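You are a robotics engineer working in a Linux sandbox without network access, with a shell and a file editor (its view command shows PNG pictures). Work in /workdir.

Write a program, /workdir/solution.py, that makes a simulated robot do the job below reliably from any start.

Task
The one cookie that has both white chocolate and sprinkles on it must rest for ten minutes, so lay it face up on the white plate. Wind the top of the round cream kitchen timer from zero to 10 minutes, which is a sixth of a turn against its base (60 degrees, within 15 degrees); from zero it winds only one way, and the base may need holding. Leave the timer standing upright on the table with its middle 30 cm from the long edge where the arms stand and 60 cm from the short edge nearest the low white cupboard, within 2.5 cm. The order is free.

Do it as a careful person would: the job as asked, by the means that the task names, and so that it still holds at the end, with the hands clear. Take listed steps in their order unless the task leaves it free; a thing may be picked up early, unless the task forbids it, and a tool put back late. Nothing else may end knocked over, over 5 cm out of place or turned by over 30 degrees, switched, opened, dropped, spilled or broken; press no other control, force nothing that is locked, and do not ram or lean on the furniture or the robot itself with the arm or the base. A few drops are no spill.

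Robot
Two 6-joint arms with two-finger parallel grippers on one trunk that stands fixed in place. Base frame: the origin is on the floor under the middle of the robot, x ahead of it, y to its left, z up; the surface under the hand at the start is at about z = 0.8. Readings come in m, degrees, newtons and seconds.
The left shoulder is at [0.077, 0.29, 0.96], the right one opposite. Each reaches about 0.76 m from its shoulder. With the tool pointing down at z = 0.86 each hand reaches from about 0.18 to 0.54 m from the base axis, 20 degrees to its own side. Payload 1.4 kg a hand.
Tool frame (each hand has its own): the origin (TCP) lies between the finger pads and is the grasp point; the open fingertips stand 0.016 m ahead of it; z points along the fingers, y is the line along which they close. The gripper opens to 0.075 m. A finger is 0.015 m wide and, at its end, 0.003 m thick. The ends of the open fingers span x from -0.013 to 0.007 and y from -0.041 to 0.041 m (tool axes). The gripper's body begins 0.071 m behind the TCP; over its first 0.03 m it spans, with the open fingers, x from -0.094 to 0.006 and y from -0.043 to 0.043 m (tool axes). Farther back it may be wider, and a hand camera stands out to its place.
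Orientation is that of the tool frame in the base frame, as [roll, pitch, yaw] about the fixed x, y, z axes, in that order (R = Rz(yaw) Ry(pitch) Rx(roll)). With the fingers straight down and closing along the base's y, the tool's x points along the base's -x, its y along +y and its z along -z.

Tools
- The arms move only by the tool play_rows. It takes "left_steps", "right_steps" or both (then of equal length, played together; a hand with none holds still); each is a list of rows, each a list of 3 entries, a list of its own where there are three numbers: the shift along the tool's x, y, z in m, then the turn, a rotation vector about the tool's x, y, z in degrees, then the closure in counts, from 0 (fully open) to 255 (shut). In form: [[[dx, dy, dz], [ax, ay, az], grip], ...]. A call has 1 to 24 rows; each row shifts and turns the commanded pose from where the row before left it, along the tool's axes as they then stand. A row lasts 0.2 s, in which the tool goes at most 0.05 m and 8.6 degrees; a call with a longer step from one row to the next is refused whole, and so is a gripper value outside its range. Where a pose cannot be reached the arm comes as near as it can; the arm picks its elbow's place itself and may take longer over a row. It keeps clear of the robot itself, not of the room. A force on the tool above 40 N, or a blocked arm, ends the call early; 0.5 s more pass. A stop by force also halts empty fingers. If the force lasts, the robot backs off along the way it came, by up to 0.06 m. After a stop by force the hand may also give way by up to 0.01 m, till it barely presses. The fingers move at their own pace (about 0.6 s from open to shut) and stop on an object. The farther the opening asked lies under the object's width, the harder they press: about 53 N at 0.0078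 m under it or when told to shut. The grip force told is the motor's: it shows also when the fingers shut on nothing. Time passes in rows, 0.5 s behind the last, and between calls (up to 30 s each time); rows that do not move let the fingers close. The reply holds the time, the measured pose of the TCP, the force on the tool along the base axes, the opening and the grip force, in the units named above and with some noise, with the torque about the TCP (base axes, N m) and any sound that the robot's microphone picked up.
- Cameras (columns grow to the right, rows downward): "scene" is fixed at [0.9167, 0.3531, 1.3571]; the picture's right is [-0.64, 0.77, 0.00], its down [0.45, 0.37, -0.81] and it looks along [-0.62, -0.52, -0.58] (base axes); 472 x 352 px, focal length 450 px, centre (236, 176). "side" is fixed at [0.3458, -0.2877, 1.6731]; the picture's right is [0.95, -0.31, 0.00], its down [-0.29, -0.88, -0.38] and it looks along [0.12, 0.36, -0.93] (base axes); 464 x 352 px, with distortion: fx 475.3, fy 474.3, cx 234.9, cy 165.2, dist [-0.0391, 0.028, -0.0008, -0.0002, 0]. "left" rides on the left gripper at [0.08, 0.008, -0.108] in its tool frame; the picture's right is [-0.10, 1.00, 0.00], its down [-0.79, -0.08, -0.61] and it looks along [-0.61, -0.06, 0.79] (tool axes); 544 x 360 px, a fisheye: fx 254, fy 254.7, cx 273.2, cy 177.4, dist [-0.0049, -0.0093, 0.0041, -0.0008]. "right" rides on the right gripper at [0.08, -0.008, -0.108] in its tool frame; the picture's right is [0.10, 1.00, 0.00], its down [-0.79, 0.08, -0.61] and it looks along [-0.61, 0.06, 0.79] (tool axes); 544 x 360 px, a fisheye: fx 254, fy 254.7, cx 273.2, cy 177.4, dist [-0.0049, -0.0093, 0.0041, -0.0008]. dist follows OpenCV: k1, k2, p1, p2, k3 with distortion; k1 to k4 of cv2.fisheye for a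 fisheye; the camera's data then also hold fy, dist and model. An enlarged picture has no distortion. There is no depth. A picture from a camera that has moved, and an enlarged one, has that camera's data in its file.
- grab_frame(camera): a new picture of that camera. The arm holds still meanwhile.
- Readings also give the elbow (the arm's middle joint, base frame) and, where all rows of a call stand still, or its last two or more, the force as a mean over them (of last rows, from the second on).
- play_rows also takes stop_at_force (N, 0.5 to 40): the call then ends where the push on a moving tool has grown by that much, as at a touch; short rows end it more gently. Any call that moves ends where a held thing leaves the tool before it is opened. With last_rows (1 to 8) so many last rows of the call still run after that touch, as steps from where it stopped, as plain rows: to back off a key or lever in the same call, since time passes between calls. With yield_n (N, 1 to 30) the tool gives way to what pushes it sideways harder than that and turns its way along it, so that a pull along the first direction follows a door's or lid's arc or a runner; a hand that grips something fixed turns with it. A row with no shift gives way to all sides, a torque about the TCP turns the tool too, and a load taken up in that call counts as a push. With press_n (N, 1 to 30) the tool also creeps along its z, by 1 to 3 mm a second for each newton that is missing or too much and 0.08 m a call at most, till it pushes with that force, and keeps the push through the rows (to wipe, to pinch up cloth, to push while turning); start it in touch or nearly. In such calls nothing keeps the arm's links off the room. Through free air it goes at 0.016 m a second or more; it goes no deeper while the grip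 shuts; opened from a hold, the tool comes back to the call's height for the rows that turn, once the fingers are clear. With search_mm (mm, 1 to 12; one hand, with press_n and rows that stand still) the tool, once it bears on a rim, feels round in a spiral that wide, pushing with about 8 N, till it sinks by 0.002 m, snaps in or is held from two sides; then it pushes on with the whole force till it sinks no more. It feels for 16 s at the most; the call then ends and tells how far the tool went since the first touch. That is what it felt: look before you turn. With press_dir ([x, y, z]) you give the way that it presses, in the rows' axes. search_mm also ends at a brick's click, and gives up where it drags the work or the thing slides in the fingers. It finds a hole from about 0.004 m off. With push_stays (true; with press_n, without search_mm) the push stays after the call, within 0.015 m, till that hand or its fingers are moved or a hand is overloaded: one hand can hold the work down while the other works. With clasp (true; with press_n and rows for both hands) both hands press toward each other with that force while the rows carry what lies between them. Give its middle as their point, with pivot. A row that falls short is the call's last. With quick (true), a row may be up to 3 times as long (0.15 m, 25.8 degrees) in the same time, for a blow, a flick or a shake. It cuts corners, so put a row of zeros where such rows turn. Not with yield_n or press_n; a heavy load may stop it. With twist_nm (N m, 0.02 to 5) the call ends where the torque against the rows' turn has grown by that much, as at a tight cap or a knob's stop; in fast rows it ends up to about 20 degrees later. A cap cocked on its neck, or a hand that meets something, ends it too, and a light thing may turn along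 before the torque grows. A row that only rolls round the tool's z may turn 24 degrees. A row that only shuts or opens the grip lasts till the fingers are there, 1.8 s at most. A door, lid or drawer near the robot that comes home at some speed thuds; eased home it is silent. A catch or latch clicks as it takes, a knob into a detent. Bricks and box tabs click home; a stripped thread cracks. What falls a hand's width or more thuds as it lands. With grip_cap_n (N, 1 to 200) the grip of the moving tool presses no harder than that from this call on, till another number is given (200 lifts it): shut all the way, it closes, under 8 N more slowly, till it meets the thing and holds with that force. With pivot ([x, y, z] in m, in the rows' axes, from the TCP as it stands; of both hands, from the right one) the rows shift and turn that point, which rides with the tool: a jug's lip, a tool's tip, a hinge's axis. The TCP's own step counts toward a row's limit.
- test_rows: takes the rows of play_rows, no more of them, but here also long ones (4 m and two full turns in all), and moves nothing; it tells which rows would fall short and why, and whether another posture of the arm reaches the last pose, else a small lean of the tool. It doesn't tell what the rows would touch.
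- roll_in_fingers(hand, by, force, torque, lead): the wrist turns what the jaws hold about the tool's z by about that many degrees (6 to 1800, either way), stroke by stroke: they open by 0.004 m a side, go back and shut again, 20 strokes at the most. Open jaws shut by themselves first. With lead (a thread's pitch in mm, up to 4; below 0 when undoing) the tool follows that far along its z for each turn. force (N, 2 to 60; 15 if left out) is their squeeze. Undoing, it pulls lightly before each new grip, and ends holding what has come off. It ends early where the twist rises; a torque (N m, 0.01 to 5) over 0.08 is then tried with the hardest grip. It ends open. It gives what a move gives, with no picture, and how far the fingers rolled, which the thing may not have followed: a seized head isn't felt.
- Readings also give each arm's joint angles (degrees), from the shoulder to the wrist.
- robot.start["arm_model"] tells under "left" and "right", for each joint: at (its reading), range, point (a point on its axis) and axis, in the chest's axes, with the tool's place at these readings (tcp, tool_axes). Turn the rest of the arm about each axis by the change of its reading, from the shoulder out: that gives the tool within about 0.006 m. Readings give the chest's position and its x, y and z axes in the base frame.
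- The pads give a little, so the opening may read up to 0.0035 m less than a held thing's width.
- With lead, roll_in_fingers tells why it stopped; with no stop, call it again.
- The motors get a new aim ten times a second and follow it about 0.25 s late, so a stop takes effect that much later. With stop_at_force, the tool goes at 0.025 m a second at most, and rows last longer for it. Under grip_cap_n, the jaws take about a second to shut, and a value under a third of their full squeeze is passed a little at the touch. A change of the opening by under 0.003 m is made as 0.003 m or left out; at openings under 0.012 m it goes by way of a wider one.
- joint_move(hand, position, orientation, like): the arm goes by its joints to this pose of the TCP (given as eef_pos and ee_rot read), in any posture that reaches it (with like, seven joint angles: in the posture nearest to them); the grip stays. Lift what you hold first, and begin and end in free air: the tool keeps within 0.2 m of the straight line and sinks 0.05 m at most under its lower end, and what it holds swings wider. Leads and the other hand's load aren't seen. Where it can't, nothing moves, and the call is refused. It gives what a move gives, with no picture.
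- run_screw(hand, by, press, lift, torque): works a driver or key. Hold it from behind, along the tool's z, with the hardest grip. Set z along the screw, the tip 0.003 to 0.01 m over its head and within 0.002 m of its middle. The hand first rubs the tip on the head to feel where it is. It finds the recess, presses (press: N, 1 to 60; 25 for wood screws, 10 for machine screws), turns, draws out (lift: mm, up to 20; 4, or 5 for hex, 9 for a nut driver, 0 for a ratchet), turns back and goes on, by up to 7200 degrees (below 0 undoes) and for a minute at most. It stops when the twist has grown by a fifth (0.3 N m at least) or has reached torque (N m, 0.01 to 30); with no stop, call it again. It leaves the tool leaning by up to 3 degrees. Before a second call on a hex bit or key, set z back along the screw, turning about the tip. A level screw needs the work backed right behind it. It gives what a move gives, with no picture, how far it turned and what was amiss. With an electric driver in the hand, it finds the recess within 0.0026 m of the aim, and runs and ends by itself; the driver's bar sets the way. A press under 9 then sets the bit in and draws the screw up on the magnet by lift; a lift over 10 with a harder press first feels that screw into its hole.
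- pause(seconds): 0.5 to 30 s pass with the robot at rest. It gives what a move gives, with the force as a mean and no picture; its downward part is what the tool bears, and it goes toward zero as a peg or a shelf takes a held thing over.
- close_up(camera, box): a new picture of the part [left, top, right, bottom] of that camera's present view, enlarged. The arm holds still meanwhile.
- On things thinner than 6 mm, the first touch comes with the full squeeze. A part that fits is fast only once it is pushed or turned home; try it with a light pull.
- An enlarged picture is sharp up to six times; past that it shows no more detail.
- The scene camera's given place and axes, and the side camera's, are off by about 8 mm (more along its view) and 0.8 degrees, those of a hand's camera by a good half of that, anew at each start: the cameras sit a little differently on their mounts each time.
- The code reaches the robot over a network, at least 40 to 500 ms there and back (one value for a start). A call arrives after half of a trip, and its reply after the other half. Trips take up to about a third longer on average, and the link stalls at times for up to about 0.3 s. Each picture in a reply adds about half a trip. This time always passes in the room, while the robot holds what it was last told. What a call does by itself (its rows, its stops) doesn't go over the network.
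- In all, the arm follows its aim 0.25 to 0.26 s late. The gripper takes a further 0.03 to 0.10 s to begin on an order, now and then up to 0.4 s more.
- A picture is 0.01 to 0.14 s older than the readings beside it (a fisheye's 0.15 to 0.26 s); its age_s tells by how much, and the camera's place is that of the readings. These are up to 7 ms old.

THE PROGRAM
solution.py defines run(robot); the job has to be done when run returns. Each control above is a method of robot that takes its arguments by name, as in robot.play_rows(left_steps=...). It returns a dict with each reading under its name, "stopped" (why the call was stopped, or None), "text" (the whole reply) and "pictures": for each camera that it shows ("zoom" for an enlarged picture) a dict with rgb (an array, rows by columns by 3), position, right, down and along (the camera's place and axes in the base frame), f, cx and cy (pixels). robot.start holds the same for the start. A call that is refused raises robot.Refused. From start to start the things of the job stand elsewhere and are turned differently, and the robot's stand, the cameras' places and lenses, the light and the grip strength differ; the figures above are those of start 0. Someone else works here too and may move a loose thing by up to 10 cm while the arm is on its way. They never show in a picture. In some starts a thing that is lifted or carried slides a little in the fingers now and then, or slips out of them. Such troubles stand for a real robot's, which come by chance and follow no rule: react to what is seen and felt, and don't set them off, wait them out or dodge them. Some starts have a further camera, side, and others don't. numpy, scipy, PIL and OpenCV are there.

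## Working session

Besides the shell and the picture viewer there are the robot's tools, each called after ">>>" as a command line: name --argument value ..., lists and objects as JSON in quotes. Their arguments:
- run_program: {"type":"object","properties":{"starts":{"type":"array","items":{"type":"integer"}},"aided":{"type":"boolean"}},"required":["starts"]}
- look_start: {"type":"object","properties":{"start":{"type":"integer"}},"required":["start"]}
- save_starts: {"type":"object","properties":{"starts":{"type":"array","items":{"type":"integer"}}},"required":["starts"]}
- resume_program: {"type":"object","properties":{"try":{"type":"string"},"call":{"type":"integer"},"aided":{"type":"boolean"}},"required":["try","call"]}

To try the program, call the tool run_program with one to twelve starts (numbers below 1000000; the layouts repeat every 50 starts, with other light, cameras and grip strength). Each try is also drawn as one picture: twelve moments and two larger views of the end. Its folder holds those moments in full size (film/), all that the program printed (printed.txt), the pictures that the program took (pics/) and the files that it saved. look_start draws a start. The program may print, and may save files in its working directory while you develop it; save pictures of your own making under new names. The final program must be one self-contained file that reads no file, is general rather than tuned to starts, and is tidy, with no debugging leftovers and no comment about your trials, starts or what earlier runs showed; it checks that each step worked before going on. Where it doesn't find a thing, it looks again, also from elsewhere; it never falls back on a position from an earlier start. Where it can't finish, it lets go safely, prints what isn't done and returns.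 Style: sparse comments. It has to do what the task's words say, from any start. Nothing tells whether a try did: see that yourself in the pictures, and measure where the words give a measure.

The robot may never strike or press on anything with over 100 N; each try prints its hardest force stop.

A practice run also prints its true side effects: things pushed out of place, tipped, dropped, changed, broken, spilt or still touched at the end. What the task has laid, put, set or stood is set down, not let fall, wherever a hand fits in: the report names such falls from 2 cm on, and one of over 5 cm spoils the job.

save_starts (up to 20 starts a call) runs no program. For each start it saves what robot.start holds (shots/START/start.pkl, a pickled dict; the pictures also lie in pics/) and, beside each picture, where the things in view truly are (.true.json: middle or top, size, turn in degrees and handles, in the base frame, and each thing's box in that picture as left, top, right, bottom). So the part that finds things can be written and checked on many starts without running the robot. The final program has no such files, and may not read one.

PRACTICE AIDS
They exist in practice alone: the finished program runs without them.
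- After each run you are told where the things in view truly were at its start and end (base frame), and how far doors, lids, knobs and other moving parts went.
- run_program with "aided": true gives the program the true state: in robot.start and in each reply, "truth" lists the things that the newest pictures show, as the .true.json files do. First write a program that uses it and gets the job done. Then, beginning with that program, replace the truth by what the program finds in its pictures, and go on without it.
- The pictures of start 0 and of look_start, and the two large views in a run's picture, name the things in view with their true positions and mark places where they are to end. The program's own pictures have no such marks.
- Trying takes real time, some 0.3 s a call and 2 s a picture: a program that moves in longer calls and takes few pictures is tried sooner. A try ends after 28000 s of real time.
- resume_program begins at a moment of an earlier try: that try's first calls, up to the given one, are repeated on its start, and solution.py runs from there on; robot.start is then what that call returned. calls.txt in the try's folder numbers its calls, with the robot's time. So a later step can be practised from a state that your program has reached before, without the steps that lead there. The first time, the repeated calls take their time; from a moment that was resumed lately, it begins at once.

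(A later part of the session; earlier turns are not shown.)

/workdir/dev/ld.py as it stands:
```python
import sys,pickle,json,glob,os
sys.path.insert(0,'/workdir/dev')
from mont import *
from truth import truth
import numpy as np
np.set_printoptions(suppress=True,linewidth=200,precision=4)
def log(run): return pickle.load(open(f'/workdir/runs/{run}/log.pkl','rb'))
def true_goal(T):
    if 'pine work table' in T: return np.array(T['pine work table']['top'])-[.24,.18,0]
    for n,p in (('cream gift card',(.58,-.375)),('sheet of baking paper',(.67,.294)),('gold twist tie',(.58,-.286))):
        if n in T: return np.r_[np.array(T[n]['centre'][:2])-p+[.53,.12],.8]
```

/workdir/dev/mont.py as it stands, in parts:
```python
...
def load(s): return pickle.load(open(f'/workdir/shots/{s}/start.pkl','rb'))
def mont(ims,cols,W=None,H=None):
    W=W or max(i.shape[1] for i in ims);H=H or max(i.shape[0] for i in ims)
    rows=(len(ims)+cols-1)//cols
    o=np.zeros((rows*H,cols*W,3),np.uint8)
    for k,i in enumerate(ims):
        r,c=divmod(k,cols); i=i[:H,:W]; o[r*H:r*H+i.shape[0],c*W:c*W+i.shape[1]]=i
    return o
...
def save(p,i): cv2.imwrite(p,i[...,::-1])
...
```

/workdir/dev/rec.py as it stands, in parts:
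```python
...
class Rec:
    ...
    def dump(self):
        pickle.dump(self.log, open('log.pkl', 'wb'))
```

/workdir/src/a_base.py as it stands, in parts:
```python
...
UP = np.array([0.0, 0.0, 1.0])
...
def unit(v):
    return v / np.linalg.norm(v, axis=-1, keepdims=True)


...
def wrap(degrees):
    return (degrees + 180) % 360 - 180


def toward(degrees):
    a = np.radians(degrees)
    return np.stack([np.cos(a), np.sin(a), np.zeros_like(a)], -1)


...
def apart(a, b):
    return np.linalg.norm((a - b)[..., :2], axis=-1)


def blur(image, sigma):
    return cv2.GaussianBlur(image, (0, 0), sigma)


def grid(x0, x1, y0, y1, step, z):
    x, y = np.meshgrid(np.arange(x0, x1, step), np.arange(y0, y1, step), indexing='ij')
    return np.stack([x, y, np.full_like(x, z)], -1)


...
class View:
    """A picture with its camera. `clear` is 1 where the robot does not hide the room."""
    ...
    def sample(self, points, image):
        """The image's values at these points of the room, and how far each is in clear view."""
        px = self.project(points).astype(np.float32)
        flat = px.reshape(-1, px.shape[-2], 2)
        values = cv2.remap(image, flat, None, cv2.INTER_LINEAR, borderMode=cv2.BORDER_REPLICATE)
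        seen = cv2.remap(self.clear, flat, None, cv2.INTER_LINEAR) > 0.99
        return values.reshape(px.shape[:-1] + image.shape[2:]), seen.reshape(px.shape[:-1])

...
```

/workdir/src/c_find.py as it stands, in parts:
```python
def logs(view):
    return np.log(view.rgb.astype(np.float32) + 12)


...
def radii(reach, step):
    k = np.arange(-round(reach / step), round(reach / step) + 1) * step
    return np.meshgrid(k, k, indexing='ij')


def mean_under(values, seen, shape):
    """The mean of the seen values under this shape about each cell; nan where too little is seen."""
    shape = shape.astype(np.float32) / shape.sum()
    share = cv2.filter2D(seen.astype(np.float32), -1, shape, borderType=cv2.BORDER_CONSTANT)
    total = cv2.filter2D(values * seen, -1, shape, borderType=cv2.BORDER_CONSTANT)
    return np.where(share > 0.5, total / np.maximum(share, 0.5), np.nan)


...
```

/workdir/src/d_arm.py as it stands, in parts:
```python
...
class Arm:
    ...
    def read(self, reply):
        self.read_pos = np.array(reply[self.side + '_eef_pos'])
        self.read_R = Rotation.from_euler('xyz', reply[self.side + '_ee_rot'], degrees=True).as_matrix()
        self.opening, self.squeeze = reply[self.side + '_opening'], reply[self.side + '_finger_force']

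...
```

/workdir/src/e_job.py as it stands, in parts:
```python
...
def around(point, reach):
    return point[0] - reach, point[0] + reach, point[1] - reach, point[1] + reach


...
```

```bash
cd /workdir && cat > dev/t_ng4.py <<'EOF'
exec(open('/workdir/dev/vw.py').read())
def V(d):
    v=View.__new__(View); v.__dict__.update(d); v.clear=np.ones(v.rgb.shape[:2],np.float32); return v
res=[]
for f in ('posrows','negrows'):
  for r in pickle.load(open(f'dev/{f}.pkl','rb')):
    if f=='negrows' and r['top']<0.2: continue
    v=V(r['v']); least=r.get('least',0.3 if r['pos'] else 0.2)
    points=grid(*around(r['guess'],0.06),0.001,r['guess'][2]+0.002)
    L=logs(v)
    colour,seen0=v.sample(points,L)
    c55,seen=v.sample(points+UP*0.0055,L); c65,_=v.sample(points+UP*0.0065,L)
    ray = points.mean((0, 1)) - v.pos
    res.append(dict(s=r['s'],k=r.get('k'),cam=v.camera,least=least,pos=bool(r['pos']),colour=colour,seen0=seen0,c55=c55,c65=c65,seen=seen,ray=ray,guess=r['guess'],found=r.get('found')))
pickle.dump(res,open('dev/tiles.pkl','wb')); print(len(res))
EOF
time python dev/t_ng4.py
cat > dev/t_ng5.py <<'EOF'
exec(open('/workdir/dev/vw.py').read())
step=0.001
x, y = radii(0.05, step); out=np.hypot(x,y)
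WAYS=[]
for way in toward(np.arange(0, 360, 30)):
    ahead = x * way[0] + y * way[1]
    heap = np.hypot(x - 0.014 * way[0], y - 0.014 * way[1]) < 0.007
    bare, dipped = (out < 0.021) & (ahead < -0.002), (out < 0.022) & (ahead > 0.007) & ~heap
    WAYS.append((heap,bare,dipped,(abs(out - 0.037) < 0.005) & (ahead < 0),(out<0.018)&(ahead<-0.002)))
def one(t):
    points=grid(*around(t['guess'],0.06),0.001,t['guess'][2]+0.002)
    colour = blur(t['colour'], 0.0007 / step); seen=t['seen0']
    slope = np.sqrt(sum((np.gradient(colour, step * 1000, axis=k) ** 2).sum(-1) for k in (0, 1)))
    edge = np.tanh(slope / 0.08); ray=t['ray']
    forward = unit(ray[:2])
    stretch = 1 + min(0.12 * np.linalg.norm(ray[:2]) / abs(ray[2]), 0.35)
    r = np.hypot((x * forward[0] + y * forward[1]) / stretch, x * forward[1] - y * forward[0])
    rim = mean_under(edge, seen, abs(r - 0.0245) < 0.003) - mean_under(edge, seen, abs(r - 0.032) < 0.003)
    seen=t['seen']; pale=t['c55']@np.float32([-1,0,1]); pink=t['c65']@np.float32([1,-2,1]); shade=np.ascontiguousarray(t['c65'][...,1])
    specks = np.sqrt(cv2.cornerMinEigenVal(shade, 3).clip(0))
    def excess(values, here, there): return mean_under(values, seen, here) - mean_under(values, seen, there)
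    S=np.array([(excess(pale, dipped, bare), 1.5 * excess(pink, heap, dipped), 6 * excess(specks, heap, bare),2 * excess(pale, beside, bare) + 0.16) for heap,bare,dipped,beside,_ in WAYS])
    top=np.nan_to_num(S.min(1),nan=-9); topping=cv2.dilate(top.max(0),np.ones((9,9)))
    rr=np.where((topping>t['least'])&(apart(points,t['guess'])<0.025),np.nan_to_num(rim),0)
    if rr.max()<=0.15: return None
    i,j=np.unravel_index(rr.argmax(),rr.shape)
    w,a,b=np.unravel_index(top[:,i-4:i+5,j-4:j+5].argmax(),(12,9,9)); i+=a-4; j+=b-4
    heap,bare,dipped,beside,inner=WAYS[w]
    def under(v,m):
        u,q=np.nonzero(m); u=u-50+i; q=q-50+j; ok=seen[u,q]; return v[u,q][ok]
    pe=np.hypot(*np.gradient(blur(pale,0.0007/step),step*1000)); se=np.hypot(*np.gradient(blur(shade,0.0007/step),step*1000))
    sd=lambda v,m: under(v,m).std(); mu=lambda v,m: under(v,m).mean()
    f=(rr.max(),top[w,i,j],*S[w,:,i,j],sd(pale,bare),sd(pale,inner),sd(shade,bare),sd(shade,inner),mu(pe,inner),mu(se,inner),mu(shade,dipped)-mu(shade,bare),mu(pink,dipped)-mu(pink,bare),sd(pale,dipped),sd(shade,dipped),sd(pink,dipped),mu(edge,bare),mu(edge,inner),mu(specks,bare))
    return (t['s'],t['k'],t['cam'],t['least'],t['pos'],np.array(f))
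import multiprocessing as mp
cv2.setNumThreads(1)
with mp.get_context('fork').Pool(2) as p: res=[r for r in p.map(one,pickle.load(open('dev/tiles.pkl','rb')),8) if r]
pickle.dump(res,open('dev/feat.pkl','wb'))
names='rim top s1 s2 s3 s4 sdp sdpi sds sdsi pe se dshade dpink sdpd sdsd sdkd edgeb edgei speckb'.split()
for tag,sel in (('neg',lambda r:not r[4]),('pos>=.22',lambda r:r[4] and r[3]>0.2),('pos.18',lambda r:r[4] and r[3]==.18),('pos.1',lambda r:r[4] and r[3]==.1)):
    A=np.array([r[5] for r in res if sel(r)]); print(tag,len(A))
    for n,c in zip(names,A.T): print('  %7s'%n,np.nanpercentile(c,[0,2,10,50,90,98,100]).round(3))
EOF
time timeout 500 python dev/t_ng5.py
```

```text
528
neg 88
      rim [0.151 0.156 0.182 0.245 0.265 0.274 0.306]
      top [0.201 0.201 0.204 0.25  0.469 0.513 0.553]
       s1 [0.201 0.202 0.21  0.264 0.481 0.554 0.56 ]
       s2 [0.201 0.202 0.235 0.352 0.629 0.84  0.879]
       s3 [0.22  0.242 0.47  0.674 0.845 1.018 1.032]
       s4 [0.204 0.218 0.252 0.383 0.854 0.934 1.159]
      sdp [0.041 0.048 0.137 0.334 0.379 0.414 0.449]
     sdpi [0.023 0.04  0.123 0.338 0.386 0.411 0.447]
      sds [0.022 0.094 0.258 0.463 0.555 0.628 0.665]
     sdsi [0.011 0.036 0.258 0.447 0.537 0.615 0.658]
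       pe [0.007 0.01  0.027 0.07  0.095 0.102 0.106]
       se [0.005 0.012 0.06  0.125 0.152 0.165 0.184]
   dshade [-0.565 -0.146 -0.065  0.071  0.264  0.557  0.654]
    dpink [-0.36   0.101  0.122  0.193  0.3    0.352  0.4  ]
     sdpd [0.076 0.086 0.11  0.145 0.188 0.372 0.411]
     sdsd [0.128 0.205 0.262 0.408 0.513 0.593 0.76 ]
     sdkd [0.092 0.13  0.159 0.223 0.288 0.334 0.363]
    edgeb [0.13  0.206 0.532 0.679 0.783 0.823 0.941]
    edgei [0.125 0.199 0.564 0.688 0.811 0.862 0.966]
   speckb [0.006 0.007 0.03  0.054 0.079 0.083 0.086]
pos>=.22 288
      rim [0.216 0.268 0.314 0.406 0.48  0.52  0.547]
      top [0.275 0.314 0.351 0.415 0.447 0.464 0.479]
       s1 [0.301 0.327 0.361 0.421 0.461 0.483 0.506]
       s2 [0.275 0.325 0.369 0.436 0.479 0.514 0.55 ]
       s3 [0.331 0.421 0.458 0.579 0.82  0.973 1.382]
       s4 [0.32  0.352 0.417 0.6   1.536 1.602 1.62 ]
      sdp [0.027 0.033 0.046 0.071 0.123 0.171 0.25 ]
     sdpi [0.02  0.024 0.029 0.042 0.096 0.143 0.202]
      sds [0.034 0.037 0.042 0.065 0.156 0.333 0.398]
     sdsi [0.021 0.025 0.028 0.039 0.093 0.162 0.267]
       pe [0.009 0.01  0.012 0.016 0.022 0.038 0.051]
       se [0.009 0.01  0.011 0.013 0.023 0.039 0.056]
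   dshade [-0.092 -0.072 -0.034  0.027  0.102  0.136  0.159]
    dpink [0.134 0.155 0.177 0.213 0.242 0.253 0.265]
     sdpd [0.067 0.078 0.085 0.106 0.155 0.185 0.199]
     sdsd [0.12  0.144 0.156 0.189 0.261 0.309 0.367]
     sdkd [0.14  0.146 0.154 0.177 0.201 0.216 0.269]
    edgeb [0.272 0.301 0.317 0.385 0.474 0.594 0.654]
    edgei [0.219 0.252 0.276 0.336 0.42  0.531 0.617]
   speckb [0.011 0.012 0.014 0.016 0.024 0.039 0.051]
pos.18 62
      rim [0.185 0.226 0.279 0.369 0.465 0.531 0.596]
      top [0.181 0.186 0.199 0.321 0.381 0.427 0.432]
       s1 [0.181 0.186 0.201 0.338 0.427 0.443 0.496]
       s2 [0.199 0.205 0.239 0.341 0.419 0.484 0.53 ]
       s3 [0.22  0.554 0.775 1.039 1.409 1.653 1.685]
       s4 [0.199 0.214 0.28  0.395 0.641 1.326 1.385]
      sdp [0.034 0.039 0.048 0.123 0.287 0.355 0.359]
     sdpi [0.022 0.023 0.034 0.072 0.288 0.336 0.348]
      sds [0.041 0.045 0.053 0.128 0.451 0.7   0.703]
     sdsi [0.031 0.032 0.036 0.071 0.339 0.652 0.667]
       pe [0.009 0.01  0.012 0.019 0.064 0.077 0.08 ]
       se [0.011 0.012 0.013 0.019 0.075 0.126 0.127]
   dshade [-0.164 -0.112 -0.094 -0.003  0.242  0.731  0.759]
    dpink [-0.061  0.076  0.095  0.184  0.211  0.234  0.288]
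     sdpd [0.1   0.103 0.131 0.18  0.203 0.208 0.214]
     sdsd [0.146 0.196 0.231 0.293 0.39  0.421 0.44 ]
     sdkd [0.11  0.139 0.151 0.181 0.236 0.269 0.27 ]
    edgeb [0.242 0.288 0.347 0.504 0.718 0.79  0.824]
    edgei [0.23  0.245 0.328 0.455 0.715 0.777 0.867]
   speckb [0.012 0.014 0.015 0.023 0.052 0.064 0.073]
pos.1 88
      rim [0.167 0.216 0.251 0.321 0.4   0.598 0.655]
      top [0.1   0.102 0.11  0.249 0.338 0.375 0.415]
       s1 [0.102 0.11  0.144 0.297 0.383 0.418 0.473]
       s2 [0.1   0.102 0.135 0.29  0.42  0.522 0.628]
       s3 [0.284 0.502 0.786 1.22  1.54  1.652 1.811]
       s4 [0.104 0.111 0.143 0.291 0.651 1.24  1.473]
      sdp [0.032 0.044 0.062 0.13  0.232 0.307 0.386]
     sdpi [0.024 0.027 0.04  0.084 0.171 0.251 0.302]
      sds [0.051 0.053 0.064 0.133 0.332 0.432 0.478]
     sdsi [0.036 0.036 0.043 0.075 0.228 0.336 0.379]
       pe [0.007 0.008 0.011 0.02  0.044 0.06  0.068]
       se [0.013 0.013 0.014 0.021 0.058 0.075 0.078]
   dshade [-0.263 -0.213 -0.173 -0.032  0.101  0.208  0.33 ]
    dpink [0.032 0.059 0.087 0.159 0.211 0.244 0.259]
     sdpd [0.097 0.118 0.139 0.187 0.224 0.241 0.373]
     sdsd [0.196 0.243 0.28  0.357 0.434 0.499 0.533]
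     sdkd [0.106 0.113 0.151 0.183 0.222 0.238 0.255]
    edgeb [0.354 0.365 0.401 0.618 0.806 0.842 0.864]
    edgei [0.286 0.31  0.355 0.586 0.787 0.84  0.883]
   speckb [0.012 0.014 0.016 0.026 0.048 0.055 0.061]
real	0m13.192s
user	0m9.164s
sys	0m4.031s

real	3m10.355s
user	6m0.498s
sys	0m1.207s
```

```bash
cd /workdir && cat > dev/t_ng6.py <<'EOF'
exec(open('/workdir/dev/vw.py').read())
res=pickle.load(open('dev/feat.pkl','rb'))
names='rim top s1 s2 s3 s4 sdp sdpi sds sdsi pe se dshade dpink sdpd sdsd sdkd edgeb edgei speckb'.split()
ix=[names.index(n) for n in 'rim top sdpi sdsi pe se dshade dpink sdsd'.split()]
print('rim top sdpi sdsi pe se dshade dpink sdsd')
for r in sorted([r for r in res if not r[4]],key=lambda r:r[5][7])[:22]: print('neg',r[:3],r[5][ix].round(2))
for r in sorted([r for r in res if r[4] and r[3]>.2],key=lambda r:-r[5][7])[:14]: print('pos',r[:4],r[5][ix].round(2))
EOF
python dev/t_ng6.py
```

```text
rim top sdpi sdsi pe se dshade dpink sdsd
neg (101, None, 'left') [ 0.26  0.25  0.02  0.02  0.01  0.01 -0.05  0.2   0.42]
neg (101, None, 'right') [0.19 0.2  0.04 0.01 0.01 0.01 0.15 0.24 0.25]
neg (173, None, 'right') [ 0.31  0.29  0.04  0.04  0.01  0.01 -0.09  0.16  0.27]
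neg (152, None, 'left') [0.18 0.22 0.05 0.11 0.02 0.04 0.55 0.35 0.58]
neg (65, None, 'left') [0.2  0.2  0.09 0.26 0.01 0.03 0.58 0.16 0.47]
neg (178, None, 'left') [0.22 0.23 0.12 0.13 0.03 0.03 0.65 0.4  0.76]
neg (35, None, 'left') [ 0.16  0.29  0.12  0.18  0.03  0.03 -0.13  0.23  0.29]
neg (101, None, 'left') [0.27 0.24 0.12 0.43 0.03 0.1  0.32 0.17 0.38]
neg (35, None, 'left') [0.15 0.25 0.12 0.26 0.03 0.08 0.15 0.18 0.21]
neg (65, None, 'left') [0.23 0.23 0.12 0.11 0.02 0.02 0.23 0.16 0.13]
neg (105, None, 'scene') [ 0.25  0.22  0.13  0.21  0.02  0.05 -0.03  0.25  0.25]
neg (105, None, 'left') [0.18 0.24 0.15 0.39 0.04 0.11 0.27 0.14 0.31]
neg (35, None, 'left') [0.21 0.23 0.15 0.25 0.03 0.07 0.08 0.18 0.18]
neg (35, None, 'left') [0.2  0.2  0.17 0.29 0.04 0.09 0.11 0.14 0.24]
neg (105, None, 'left') [0.22 0.2  0.18 0.38 0.03 0.09 0.26 0.09 0.29]
neg (209, None, 'scene') [0.16 0.33 0.18 0.39 0.05 0.07 0.05 0.29 0.24]
neg (173, None, 'scene') [ 0.16  0.2   0.19  0.35  0.04  0.06 -0.    0.28  0.33]
neg (65, None, 'left') [0.25 0.25 0.2  0.43 0.03 0.09 0.26 0.12 0.29]
neg (152, None, 'left') [0.25 0.25 0.26 0.49 0.06 0.12 0.26 0.12 0.33]
neg (35, None, 'left') [0.19 0.28 0.26 0.29 0.05 0.08 0.36 0.14 0.34]
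neg (152, None, 'left') [0.25 0.23 0.28 0.38 0.06 0.1  0.01 0.12 0.34]
neg (212, None, 'left') [0.28 0.29 0.28 0.51 0.05 0.13 0.34 0.11 0.43]
pos (88, None, 'right', 0.3) [ 0.3   0.31  0.2   0.27  0.05  0.06 -0.02  0.16  0.35]
pos (212, None, 'right', 0.3) [0.43 0.33 0.19 0.23 0.04 0.04 0.04 0.21 0.24]
pos (209, None, 'right', 0.3) [0.33 0.39 0.18 0.26 0.04 0.06 0.13 0.13 0.21]
pos (88, None, 'right', 0.3) [ 0.34  0.33  0.18  0.21  0.04  0.05 -0.08  0.15  0.37]
pos (71, None, 'right', 0.3) [0.36 0.34 0.15 0.2  0.04 0.05 0.15 0.15 0.21]
pos ('057_start84', 253, 'scene', 0.22) [0.47 0.41 0.14 0.07 0.02 0.02 0.04 0.23 0.19]
pos ('057_start84', 137, 'scene', 0.22) [0.47 0.41 0.14 0.07 0.02 0.02 0.04 0.24 0.19]
pos ('057_start84', 163, 'scene', 0.22) [0.47 0.41 0.14 0.07 0.02 0.02 0.04 0.23 0.19]
pos ('057_start84', 210, 'scene', 0.22) [0.47 0.41 0.14 0.07 0.02 0.02 0.04 0.23 0.19]
pos ('063_start173', 71, 'scene', 0.22) [0.31 0.41 0.14 0.16 0.03 0.03 0.04 0.16 0.3 ]
pos (88, None, 'right', 0.3) [ 0.35  0.31  0.14  0.16  0.04  0.04 -0.08  0.17  0.35]
pos ('055_start53', 169, 'scene', 0.22) [0.48 0.45 0.13 0.06 0.02 0.02 0.05 0.24 0.18]
pos (71, None, 'right', 0.3) [0.45 0.33 0.13 0.1  0.04 0.03 0.06 0.22 0.23]
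pos ('055_start53', 206, 'scene', 0.22) [0.47 0.46 0.12 0.06 0.02 0.02 0.05 0.24 0.18]
```

```bash
cd /workdir && cat > dev/t_ng7.py <<'EOF'
exec(open('/workdir/dev/t_ng5.py').read().split('def one')[0])
def one(t):
    points=grid(*around(t['guess'],0.06),0.001,t['guess'][2]+0.002)
    colour = blur(t['colour'], 0.0007 / step); seen=t['seen0']
    slope = np.sqrt(sum((np.gradient(colour, step * 1000, axis=k) ** 2).sum(-1) for k in (0, 1)))
    edge = np.tanh(slope / 0.08); ray=t['ray']
    forward = unit(ray[:2])
    stretch = 1 + min(0.12 * np.linalg.norm(ray[:2]) / abs(ray[2]), 0.35)
    r = np.hypot((x * forward[0] + y * forward[1]) / stretch, x * forward[1] - y * forward[0])
    rim = mean_under(edge, seen, abs(r - 0.0245) < 0.003) - mean_under(edge, seen, abs(r - 0.032) < 0.003)
    seen=t['seen']; pale=t['c55']@np.float32([-1,0,1]); pink=t['c65']@np.float32([1,-2,1]); shade=np.ascontiguousarray(t['c65'][...,1])
    specks = np.sqrt(cv2.cornerMinEigenVal(shade, 3).clip(0))
    def mu(values,shape): return mean_under(values,seen,shape[8:-8,8:-8])
    def excess(values, here, there): return mu(values, here) - mu(values, there)
    sd=lambda v,m: np.sqrt((mu(v*v,m)-mu(v,m)**2).clip(0))
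    S=np.array([(np.min((excess(pale, dipped, bare), 1.5 * excess(pink, heap, dipped), 6 * excess(specks, heap, bare),2 * excess(pale, beside, bare) + 0.16),0),sd(pale,bare),sd(shade,bare),mu(specks,bare)) for heap,bare,dipped,beside,inner in WAYS])
    c=slice(30,91)
    return dict({k:t[k] for k in ('s','k','cam','least','pos')},rim=rim[c,c].astype(np.float16),S=S[:,:,c,c].astype(np.float16))
import multiprocessing as mp
cv2.setNumThreads(1)
with mp.get_context('fork').Pool(2) as p: res=p.map(one,pickle.load(open('dev/tiles.pkl','rb')),8)
pickle.dump(res,open('dev/feat.pkl','wb'))
EOF
time timeout 570 python dev/t_ng7.py
cat > dev/t_ng8.py <<'EOF'
exec(open('/workdir/dev/vw.py').read())
res=pickle.load(open('dev/feat.pkl','rb'))
near=np.hypot(*radii(0.03,0.001))<0.025
def ev(t,f):
    S=t['S'].astype(np.float32); top=np.nan_to_num(f(*S.transpose(1,0,2,3)),nan=-9).max(0); top=cv2.dilate(top.astype(np.float32),np.ones((9,9)))
    rim=np.nan_to_num(t['rim'].astype(np.float32))
    rr=np.where((top>t['least'])&near,rim,0)
    return np.where(near&(rim>0.15),top,-1).max(), (np.array(np.unravel_index(rr.argmax(),rr.shape)) if rr.max()>0.15 else None)
base=[ev(t,lambda a,b,c,d:a) for t in res]
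for name,f in dict(base=lambda a,b,c,d:a,p5=lambda a,b,c,d:np.minimum(a,0.5-b),p45=lambda a,b,c,d:np.minimum(a,0.45-b),s55=lambda a,b,c,d:np.minimum(a,0.55-c),k=lambda a,b,c,d:np.minimum(a,0.5-6*d),sub=lambda a,b,c,d:a-(b-0.12).clip(0),ps=lambda a,b,c,d:np.minimum(a,0.55-(b+c)/2)).items():
    E=[ev(t,f) for t in res]; print(name)
    print('  neg',np.sort([e[0] for e,t in zip(E,res) if not t['pos']])[::-1][[0,1,2,3,4,5,7,10,15,20,40]].round(2))
    for least in (.3,.22,.18,.1):
        I=[i for i,t in enumerate(res) if t['pos'] and t['least']==least and base[i][1] is not None]
        print('  pos',least,len(I),np.sort([E[i][0] for i in I])[:8].round(2),'lost',sum(E[i][1] is None for i in I),'moved',sorted(int(np.linalg.norm(E[i][1]-base[i][1])) for i in I if E[i][1] is not None and (E[i][1]!=base[i][1]).any()))
EOF
python dev/t_ng8.py
```

```text
base
  neg [0.61 0.61 0.61 0.61 0.58 0.58 0.58 0.57 0.54 0.52 0.41]
  pos 0.3 112 [0.31 0.32 0.32 0.33 0.33 0.33 0.34 0.34] lost 0 moved []
  pos 0.22 176 [0.33 0.35 0.36 0.37 0.37 0.38 0.39 0.39] lost 0 moved []
  pos 0.18 62 [0.27 0.27 0.32 0.32 0.32 0.32 0.33 0.33] lost 0 moved []
  pos 0.1 88 [0.11 0.14 0.14 0.17 0.18 0.18 0.21 0.21] lost 0 moved []
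p5
  neg [0.33 0.33 0.33 0.33 0.31 0.31 0.31 0.3  0.29 0.28 0.26]
  pos 0.3 112 [0.27 0.28 0.31 0.31 0.31 0.32 0.32 0.33] lost 2 moved []
  pos 0.22 176 [0.32 0.35 0.36 0.36 0.36 0.37 0.38 0.38] lost 0 moved []
  pos 0.18 62 [0.2  0.25 0.26 0.26 0.27 0.27 0.28 0.29] lost 0 moved [2, 21]
  pos 0.1 88 [0.11 0.14 0.14 0.17 0.18 0.18 0.21 0.21] lost 0 moved []
p45
  neg [0.3  0.3  0.3  0.3  0.29 0.29 0.29 0.28 0.27 0.27 0.25]
  pos 0.3 112 [0.25 0.27 0.3  0.31 0.31 0.31 0.32 0.32] lost 3 moved []
  pos 0.22 176 [0.32 0.33 0.33 0.35 0.35 0.36 0.36 0.36] lost 0 moved []
  pos 0.18 62 [0.17 0.23 0.24 0.24 0.25 0.26 0.27 0.28] lost 1 moved [1, 2, 2, 2, 5, 5, 21]
  pos 0.1 88 [0.11 0.14 0.14 0.16 0.18 0.18 0.18 0.19] lost 0 moved [1]
s55
  neg [0.34 0.34 0.3  0.3  0.3  0.3  0.3  0.29 0.26 0.26 0.21]
  pos 0.3 112 [0.25 0.28 0.3  0.31 0.31 0.32 0.32 0.33] lost 3 moved []
  pos 0.22 176 [0.33 0.35 0.36 0.36 0.37 0.37 0.37 0.38] lost 0 moved []
  pos 0.18 62 [0.17 0.17 0.18 0.18 0.19 0.2  0.2  0.21] lost 3 moved [1, 2, 13, 21]
  pos 0.1 88 [0.11 0.14 0.14 0.17 0.17 0.18 0.18 0.18] lost 0 moved [1]
k
  neg [0.32 0.32 0.31 0.31 0.3  0.3  0.29 0.28 0.27 0.27 0.25]
  pos 0.3 112 [0.27 0.28 0.3  0.31 0.31 0.32 0.32 0.33] lost 3 moved [1]
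  pos 0.22 176 [0.33 0.35 0.35 0.36 0.36 0.36 0.36 0.36] lost 0 moved []
  pos 0.18 62 [0.2  0.22 0.22 0.24 0.24 0.24 0.25 0.25] lost 0 moved [2]
  pos 0.1 88 [0.11 0.14 0.14 0.17 0.18 0.18 0.18 0.19] lost 0 moved []
sub
  neg [0.51 0.51 0.5  0.5  0.49 0.48 0.45 0.44 0.39 0.38 0.27]
  pos 0.3 112 [0.22 0.27 0.29 0.31 0.31 0.32 0.32 0.32] lost 3 moved [1]
  pos 0.22 176 [0.32 0.34 0.34 0.36 0.36 0.37 0.37 0.38] lost 0 moved []
  pos 0.18 62 [0.1  0.17 0.2  0.22 0.23 0.24 0.25 0.26] lost 2 moved [1, 1, 1, 9, 9, 10, 13, 17, 21]
  pos 0.1 88 [0.03 0.04 0.09 0.1  0.11 0.12 0.13 0.13] lost 3 moved [1, 3, 5, 5, 8, 8, 9, 11, 13, 16, 17]
ps
  neg [0.36 0.35 0.32 0.31 0.3  0.3  0.3  0.29 0.28 0.27 0.25]
  pos 0.3 112 [0.27 0.28 0.3  0.31 0.31 0.32 0.32 0.33] lost 2 moved []
  pos 0.22 176 [0.33 0.35 0.36 0.36 0.37 0.38 0.38 0.38] lost 0 moved []
  pos 0.18 62 [0.18 0.21 0.23 0.26 0.26 0.26 0.27 0.27] lost 0 moved [1, 1]
  pos 0.1 88 [0.11 0.14 0.14 0.17 0.18 0.18 0.21 0.21] lost 0 moved []
real	4m7.166s
user	7m53.358s
sys	0m2.130s
```

```bash
cd /workdir && cat > dev/t_ng9.py <<'EOF'
exec(open('/workdir/dev/t_ng8.py').read().split('base=[')[0])
tiles=pickle.load(open('dev/tiles.pkl','rb'))
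x,y=radii(0.021,0.001); disc=(np.hypot(x,y)<0.021)
def models():
    for way in toward(np.arange(0,360,15)):
        ahead=x*way[0]+y*way[1]
        dipped=np.clip((ahead-0.003)/0.004+0.5,0,1); heap=np.exp(-((x-0.014*way[0])**2+(y-0.014*way[1])**2)/0.008**2)
        yield np.dstack([0.42*dipped+0.25*heap,0.17*dipped+0.45*heap,-0.2*heap]).astype(np.float32)
MM=list(models()); mask=np.dstack([disc]*3).astype(np.float32)
rows=[]
for t,r in zip(tiles,res):
    top,at=ev(r,lambda a,b,c,d:a)
    if at is None: continue
    i,j=at+30
    im=blur(t['c55']@np.float32([[-1,0,1],[1,-2,1],[0,1,0]]).T,1.5)[i-26:i+27,j-26:j+27]
    sc=max(np.nanmax(cv2.matchTemplate(im,m,cv2.TM_CCOEFF_NORMED,mask=mask)) for m in MM)
    rows.append((t['s'],t['k'],t['cam'],t['least'],t['pos'],round(float(top),2),round(float(sc),2)))
print('neg',[r[-2:] for r in sorted(rows,key=lambda r:-r[-1]) if not r[4]][:30])
print([r for r in sorted(rows,key=lambda r:-r[-1]) if not r[4]][:8])
for least in (.3,.22,.18,.1):
    R=sorted([r for r in rows if r[4] and r[3]==least],key=lambda r:r[-1]); print(least,np.percentile([r[-1] for r in R],[0,2,10,50,90,100]),R[:6])
EOF
python dev/t_ng9.py
```

```text
neg [(0.21, 0.76), (0.3, 0.76), (0.29, 0.66), (0.25, 0.64), (0.35, 0.62), (0.58, 0.61), (0.33, 0.6), (0.3, 0.58), (0.21, 0.58), (0.57, 0.58), (0.61, 0.57), (0.61, 0.57), (0.25, 0.57), (0.31, 0.57), (0.61, 0.56), (0.58, 0.55), (0.58, 0.55), (0.56, 0.54), (0.24, 0.53), (0.55, 0.53), (0.57, 0.53), (0.55, 0.52), (0.3, 0.52), (0.61, 0.51), (0.57, 0.51), (0.22, 0.5), (0.44, 0.5), (0.48, 0.49), (0.52, 0.48), (0.52, 0.48)]
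[(101, None, 'right', 0.2, False, 0.21, 0.76), (65, None, 'left', 0.2, False, 0.3, 0.76), (173, None, 'right', 0.2, False, 0.29, 0.66), (101, None, 'left', 0.2, False, 0.25, 0.64), (35, None, 'left', 0.2, False, 0.35, 0.62), (105, None, 'right', 0.2, False, 0.58, 0.61), (209, None, 'scene', 0.2, False, 0.33, 0.6), (105, None, 'scene', 0.2, False, 0.3, 0.58)]
0.3 [0.64   0.7044 0.76   0.85   0.89   0.91  ] [(88, None, 'right', 0.3, True, 0.33, 0.64), (88, None, 'right', 0.3, True, 0.4, 0.67), (88, None, 'right', 0.3, True, 0.34, 0.7), (178, None, 'right', 0.3, True, 0.4, 0.72), (78, None, 'right', 0.3, True, 0.4, 0.72), (178, None, 'right', 0.3, True, 0.41, 0.73)]
0.22 [0.77 0.79 0.83 0.88 0.9  0.91] [('056_start78', 93, 'scene', 0.22, True, 0.35, 0.77), ('056_start72', 77, 'scene', 0.22, True, 0.45, 0.78), ('056_start78', 48, 'scene', 0.22, True, 0.36, 0.78), ('063_start173', 133, 'scene', 0.22, True, 0.38, 0.79), ('063_start173', 173, 'scene', 0.22, True, 0.39, 0.79), ('063_start209', 137, 'scene', 0.22, True, 0.43, 0.8)]
0.18 [0.3    0.3322 0.434  0.73   0.83   0.86  ] [('054_start53', 97, 'right', 0.18, True, 0.41, 0.3), ('054_start53', 96, 'right', 0.18, True, 0.4, 0.33), ('054_start53', 94, 'right', 0.18, True, 0.38, 0.34), ('054_start53', 95, 'right', 0.18, True, 0.39, 0.34), ('054_start53', 98, 'right', 0.18, True, 0.32, 0.37), ('054_start53', 92, 'right', 0.18, True, 0.33, 0.4)]
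0.1 [0.24  0.3   0.417 0.66  0.77  0.83 ] [('056_start78', 107, 'right', 0.1, True, 0.42, 0.24), ('055_start62', 166, 'right', 0.1, True, 0.11, 0.3), ('057_start88', 101, 'right', 0.1, True, 0.39, 0.3), ('056_start73', 80, 'right', 0.1, True, 0.38, 0.33), ('057_start89', 107, 'right', 0.1, True, 0.32, 0.38), ('055_start54', 84, 'right', 0.1, True, 0.35, 0.39)]
```

```bash
cd /workdir && cat >> dev/t_ng9.py <<'EOF'
ims=[]
T=[(t,ev(r,lambda a,b,c,d:a)[1]) for t,r in zip(tiles,res)]; T=[t for t in T if t[1] is not None]
order=sorted(range(len(rows)),key=lambda i:-rows[i][-1])
for i in [i for i in order if not rows[i][4]][:14]+[i for i in order[::-1] if rows[i][4] and rows[i][3]>.2][:14]:
    t,at=T[i]; im=(np.exp(t['c55'])-12).clip(0,255).astype(np.uint8); im=cv2.resize(im,None,fx=1.66,fy=1.66)
    cv2.circle(im,tuple(int(a*1.66) for a in (at+30)[::-1]),44,(0,255,0),1)
    ims.append(lab(im,'%s %s %.2f %.2f'%(str(rows[i][0])[-3:],rows[i][2][0],*rows[i][-2:])))
save('view/ng.png',mont(ims,7))
EOF
python dev/t_ng9.py >/dev/null
```

```text
(no output)
```

View /workdir/view/ng.png

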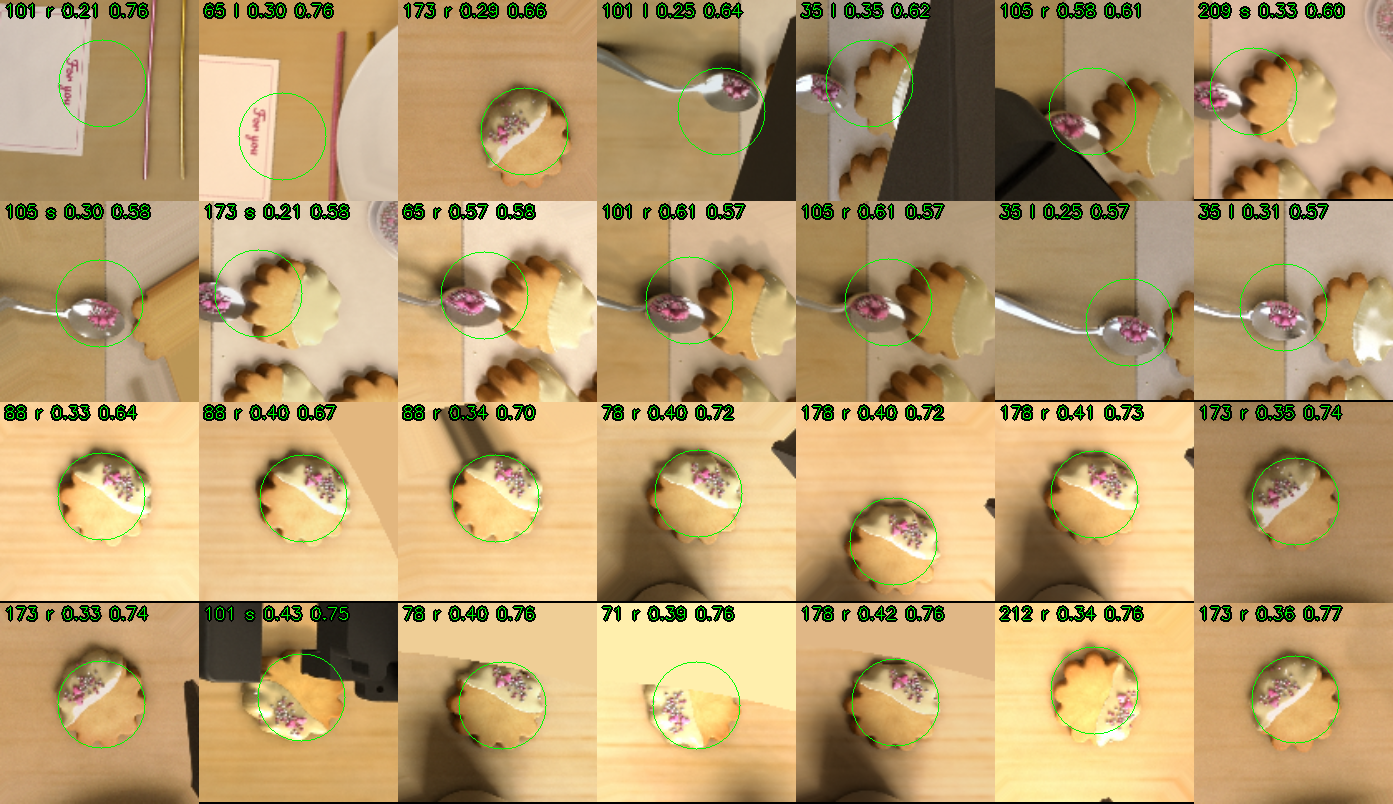

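```bash
cd /workdir && cat > dev/t_ng10.py <<'EOF'
exec(open('/workdir/dev/t_ng9.py').read().split("print('neg'")[0])
T=[(t,ev(r,lambda a,b,c,d:a)[1],r) for t,r in zip(tiles,res)]; T=[t for t in T if t[1] is not None]
step=0.001; X,Y=radii(0.04,step); ang=np.degrees(np.arctan2(Y,X))
F=[]
for (t,at,r0),row in zip(T,rows):
    i,j=at+30
    colour = blur(t['colour'], 0.0007 / step); seen=t['seen0']
    slope = np.sqrt(sum((np.gradient(colour, step * 1000, axis=k) ** 2).sum(-1) for k in (0, 1)))
    edge = np.tanh(slope / 0.08); ray=t['ray']; forward = unit(ray[:2])
    stretch = 1 + min(0.12 * np.linalg.norm(ray[:2]) / abs(ray[2]), 0.35)
    r = np.hypot((X * forward[0] + Y * forward[1]) / stretch, X * forward[1] - Y * forward[0])
    P=lambda a: np.pad(a,40)[i:i+81,j:j+81]
    e,s=P(edge),P(seen)
    def mu(m): m=m&s; return e[m].mean() if m.any() else np.nan
    inn=np.array([mu((abs(wrap(ang-w))<22.5)&(abs(r-0.0245)<0.003)) for w in range(0,360,45)])
    out=np.array([mu((abs(wrap(ang-w))<22.5)&(abs(r-0.032)<0.003)) for w in range(0,360,45)])
    d=np.sort(np.nan_to_num(inn-out)); a=np.sort(np.nan_to_num(inn))
    F.append([row[-2],row[-1],float(r0['rim'][tuple(at)]),d[0],d[1],d[2],d[:4].mean(),a[0],a[1],a[:3].mean()])
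F=np.array(F); pickle.dump((rows,F),open('dev/F.pkl','wb'))
names='top ncc rim d0 d1 d2 dm a0 a1 am'.split()
for tag,sel in (('neg',lambda r:not r[4] and r[-2]>0.25 and r[:3]!=(173,None,'right')),('scene',lambda r:r[4] and r[2]=='scene'),('lookout',lambda r:r[4] and r[3]==.3 and r[2]!='scene'),('hover',lambda r:r[4] and r[3]==.18)):
    A=F[[sel(r) for r in rows]]; print(tag,len(A))
    for n,c in zip(names,A.T): print('  %7s'%n,np.nanpercentile(c,[0,2,10,50,90,98,100]).round(3))
EOF
python dev/t_ng10.py
```

```text
neg 74
      top [0.26  0.26  0.29  0.445 0.577 0.61  0.61 ]
      ncc [0.11  0.255 0.29  0.43  0.57  0.615 0.76 ]
      rim [0.157 0.161 0.191 0.247 0.266 0.271 0.281]
       d0 [-0.128 -0.118 -0.103 -0.057  0.014  0.055  0.057]
       d1 [-0.051 -0.009  0.03   0.066  0.093  0.105  0.127]
       d2 [-0.026  0.025  0.068  0.101  0.145  0.184  0.192]
       dm [-0.005  0.01   0.046  0.094  0.124  0.128  0.136]
       a0 [0.069 0.14  0.189 0.243 0.292 0.328 0.346]
       a1 [0.101 0.193 0.234 0.289 0.337 0.506 0.548]
       am [0.171 0.213 0.247 0.313 0.38  0.472 0.512]
scene 241
      top [0.33 0.36 0.39 0.44 0.47 0.49 0.51]
      ncc [0.75  0.788 0.83  0.88  0.9   0.91  0.91 ]
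      rim [0.216 0.289 0.32  0.415 0.483 0.526 0.547]
       d0 [-0.273 -0.202 -0.095  0.109  0.258  0.299  0.359]
       d1 [-0.166 -0.104  0.028  0.22   0.318  0.351  0.375]
       d2 [0.    0.045 0.185 0.326 0.467 0.548 0.559]
       dm [-0.011  0.049  0.141  0.268  0.347  0.378  0.398]
       a0 [0.391 0.507 0.577 0.684 0.781 0.8   0.817]
       a1 [0.491 0.559 0.68  0.766 0.817 0.846 0.854]
       am [0.482 0.599 0.677 0.751 0.805 0.828 0.843]
lookout 47
      top [0.31  0.319 0.336 0.39  0.424 0.441 0.45 ]
      ncc [0.64  0.668 0.726 0.81  0.87  0.881 0.89 ]
      rim [0.227 0.248 0.275 0.348 0.455 0.495 0.507]
       d0 [-0.418 -0.379 -0.235 -0.001  0.167  0.253  0.266]
       d1 [-0.275 -0.204 -0.133  0.1    0.288  0.424  0.453]
       d2 [-0.004  0.025  0.084  0.248  0.351  0.437  0.467]
       dm [-0.075 -0.036  0.057  0.181  0.284  0.362  0.414]
       a0 [0.    0.    0.387 0.534 0.733 0.833 0.856]
       a1 [0.    0.344 0.496 0.682 0.792 0.836 0.888]
       am [0.249 0.47  0.533 0.663 0.776 0.856 0.884]
hover 62
      top [0.27  0.281 0.33  0.37  0.41  0.43  0.43 ]
      ncc [0.3   0.332 0.434 0.73  0.83  0.86  0.86 ]
      rim [0.17  0.226 0.278 0.369 0.464 0.531 0.596]
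       d0 [-0.332 -0.311 -0.225 -0.044  0.203  0.315  0.323]
       d1 [-0.236 -0.182 -0.09   0.126  0.331  0.438  0.527]
       d2 [-0.103 -0.027  0.059  0.278  0.435  0.504  0.576]
       dm [-0.04  -0.029  0.037  0.172  0.345  0.428  0.445]
       a0 [0.059 0.089 0.208 0.438 0.724 0.819 0.826]
       a1 [0.232 0.248 0.293 0.573 0.825 0.857 0.865]
       am [0.258 0.276 0.413 0.594 0.801 0.839 0.839]
```

```bash
cd /workdir && sed -i 's/a\[0\],a\[1\],a\[:3\].mean()\])/a[0],a[1],a[:3].mean(),np.percentile(e[s],25),a[0]-np.percentile(e[s],25),a[:2].mean()-np.percentile(e[s],25),a[0]+row[-1],a[0]+row[-1]-np.percentile(e[s],25),a[0]*row[-1],(a[0]-np.percentile(e[s],25))*row[-1]])/; s/a0 a1 am/a0 a1 am q25 a0q a01q sum sumq prod prodq/' dev/t_ng10.py && python dev/t_ng10.py | grep -v -E ' (d0|d1|d2|dm|top|rim) '
```

```text
neg 74
      ncc [0.11  0.255 0.29  0.43  0.57  0.615 0.76 ]
       a0 [0.069 0.14  0.189 0.243 0.292 0.328 0.346]
       a1 [0.101 0.193 0.234 0.289 0.337 0.506 0.548]
       am [0.171 0.213 0.247 0.313 0.38  0.472 0.512]
      q25 [0.044 0.091 0.107 0.139 0.168 0.222 0.282]
      a0q [-0.026  0.01   0.063  0.105  0.13   0.148  0.17 ]
     a01q [0.037 0.04  0.082 0.128 0.158 0.199 0.216]
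      sum [0.429 0.498 0.532 0.659 0.812 0.859 0.888]
     sumq [0.211 0.362 0.416 0.525 0.643 0.711 0.785]
     prod [0.035 0.056 0.067 0.1   0.132 0.166 0.179]
    prodq [-0.013  0.006  0.025  0.04   0.055  0.078  0.09 ]
scene 241
      ncc [0.75  0.788 0.83  0.88  0.9   0.91  0.91 ]
       a0 [0.391 0.507 0.577 0.684 0.781 0.8   0.817]
       a1 [0.491 0.559 0.68  0.766 0.817 0.846 0.854]
       am [0.482 0.599 0.677 0.751 0.805 0.828 0.843]
      q25 [0.064 0.085 0.099 0.167 0.233 0.27  0.275]
      a0q [0.217 0.306 0.406 0.532 0.634 0.69  0.704]
     a01q [0.288 0.357 0.429 0.574 0.653 0.701 0.711]
      sum [1.201 1.356 1.414 1.559 1.653 1.68  1.692]
     sumq [0.99  1.156 1.241 1.413 1.514 1.564 1.578]
     prod [0.316 0.436 0.488 0.601 0.68  0.703 0.714]
    prodq [0.171 0.26  0.337 0.465 0.556 0.601 0.612]
lookout 47
      ncc [0.64  0.668 0.726 0.81  0.87  0.881 0.89 ]
       a0 [0.    0.    0.387 0.534 0.733 0.833 0.856]
       a1 [0.    0.344 0.496 0.682 0.792 0.836 0.888]
       am [0.249 0.47  0.533 0.663 0.776 0.856 0.884]
      q25 [0.141 0.145 0.154 0.206 0.275 0.322 0.327]
      a0q [-0.281 -0.257  0.144  0.318  0.532  0.613  0.637]
     a01q [-0.255  0.088  0.224  0.391  0.553  0.614  0.653]
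      sum [0.76  0.806 1.132 1.339 1.589 1.713 1.736]
     sumq [0.505 0.527 0.88  1.1   1.392 1.493 1.517]
     prod [0.    0.    0.281 0.418 0.628 0.733 0.754]
    prodq [-0.228 -0.196  0.102  0.255  0.457  0.539  0.561]
hover 62
      ncc [0.3   0.332 0.434 0.73  0.83  0.86  0.86 ]
       a0 [0.059 0.089 0.208 0.438 0.724 0.819 0.826]
       a1 [0.232 0.248 0.293 0.573 0.825 0.857 0.865]
       am [0.258 0.276 0.413 0.594 0.801 0.839 0.839]
      q25 [0.06  0.071 0.099 0.167 0.213 0.229 0.247]
      a0q [-0.033 -0.016  0.049  0.263  0.583  0.629  0.665]
     a01q [0.066 0.068 0.09  0.357 0.6   0.633 0.667]
      sum [0.429 0.64  0.725 1.096 1.524 1.647 1.656]
     sumq [0.344 0.51  0.599 0.925 1.356 1.459 1.485]
     prod [0.022 0.047 0.116 0.287 0.579 0.678 0.686]
    prodq [-0.019 -0.005  0.029  0.153  0.431  0.522  0.546]
```

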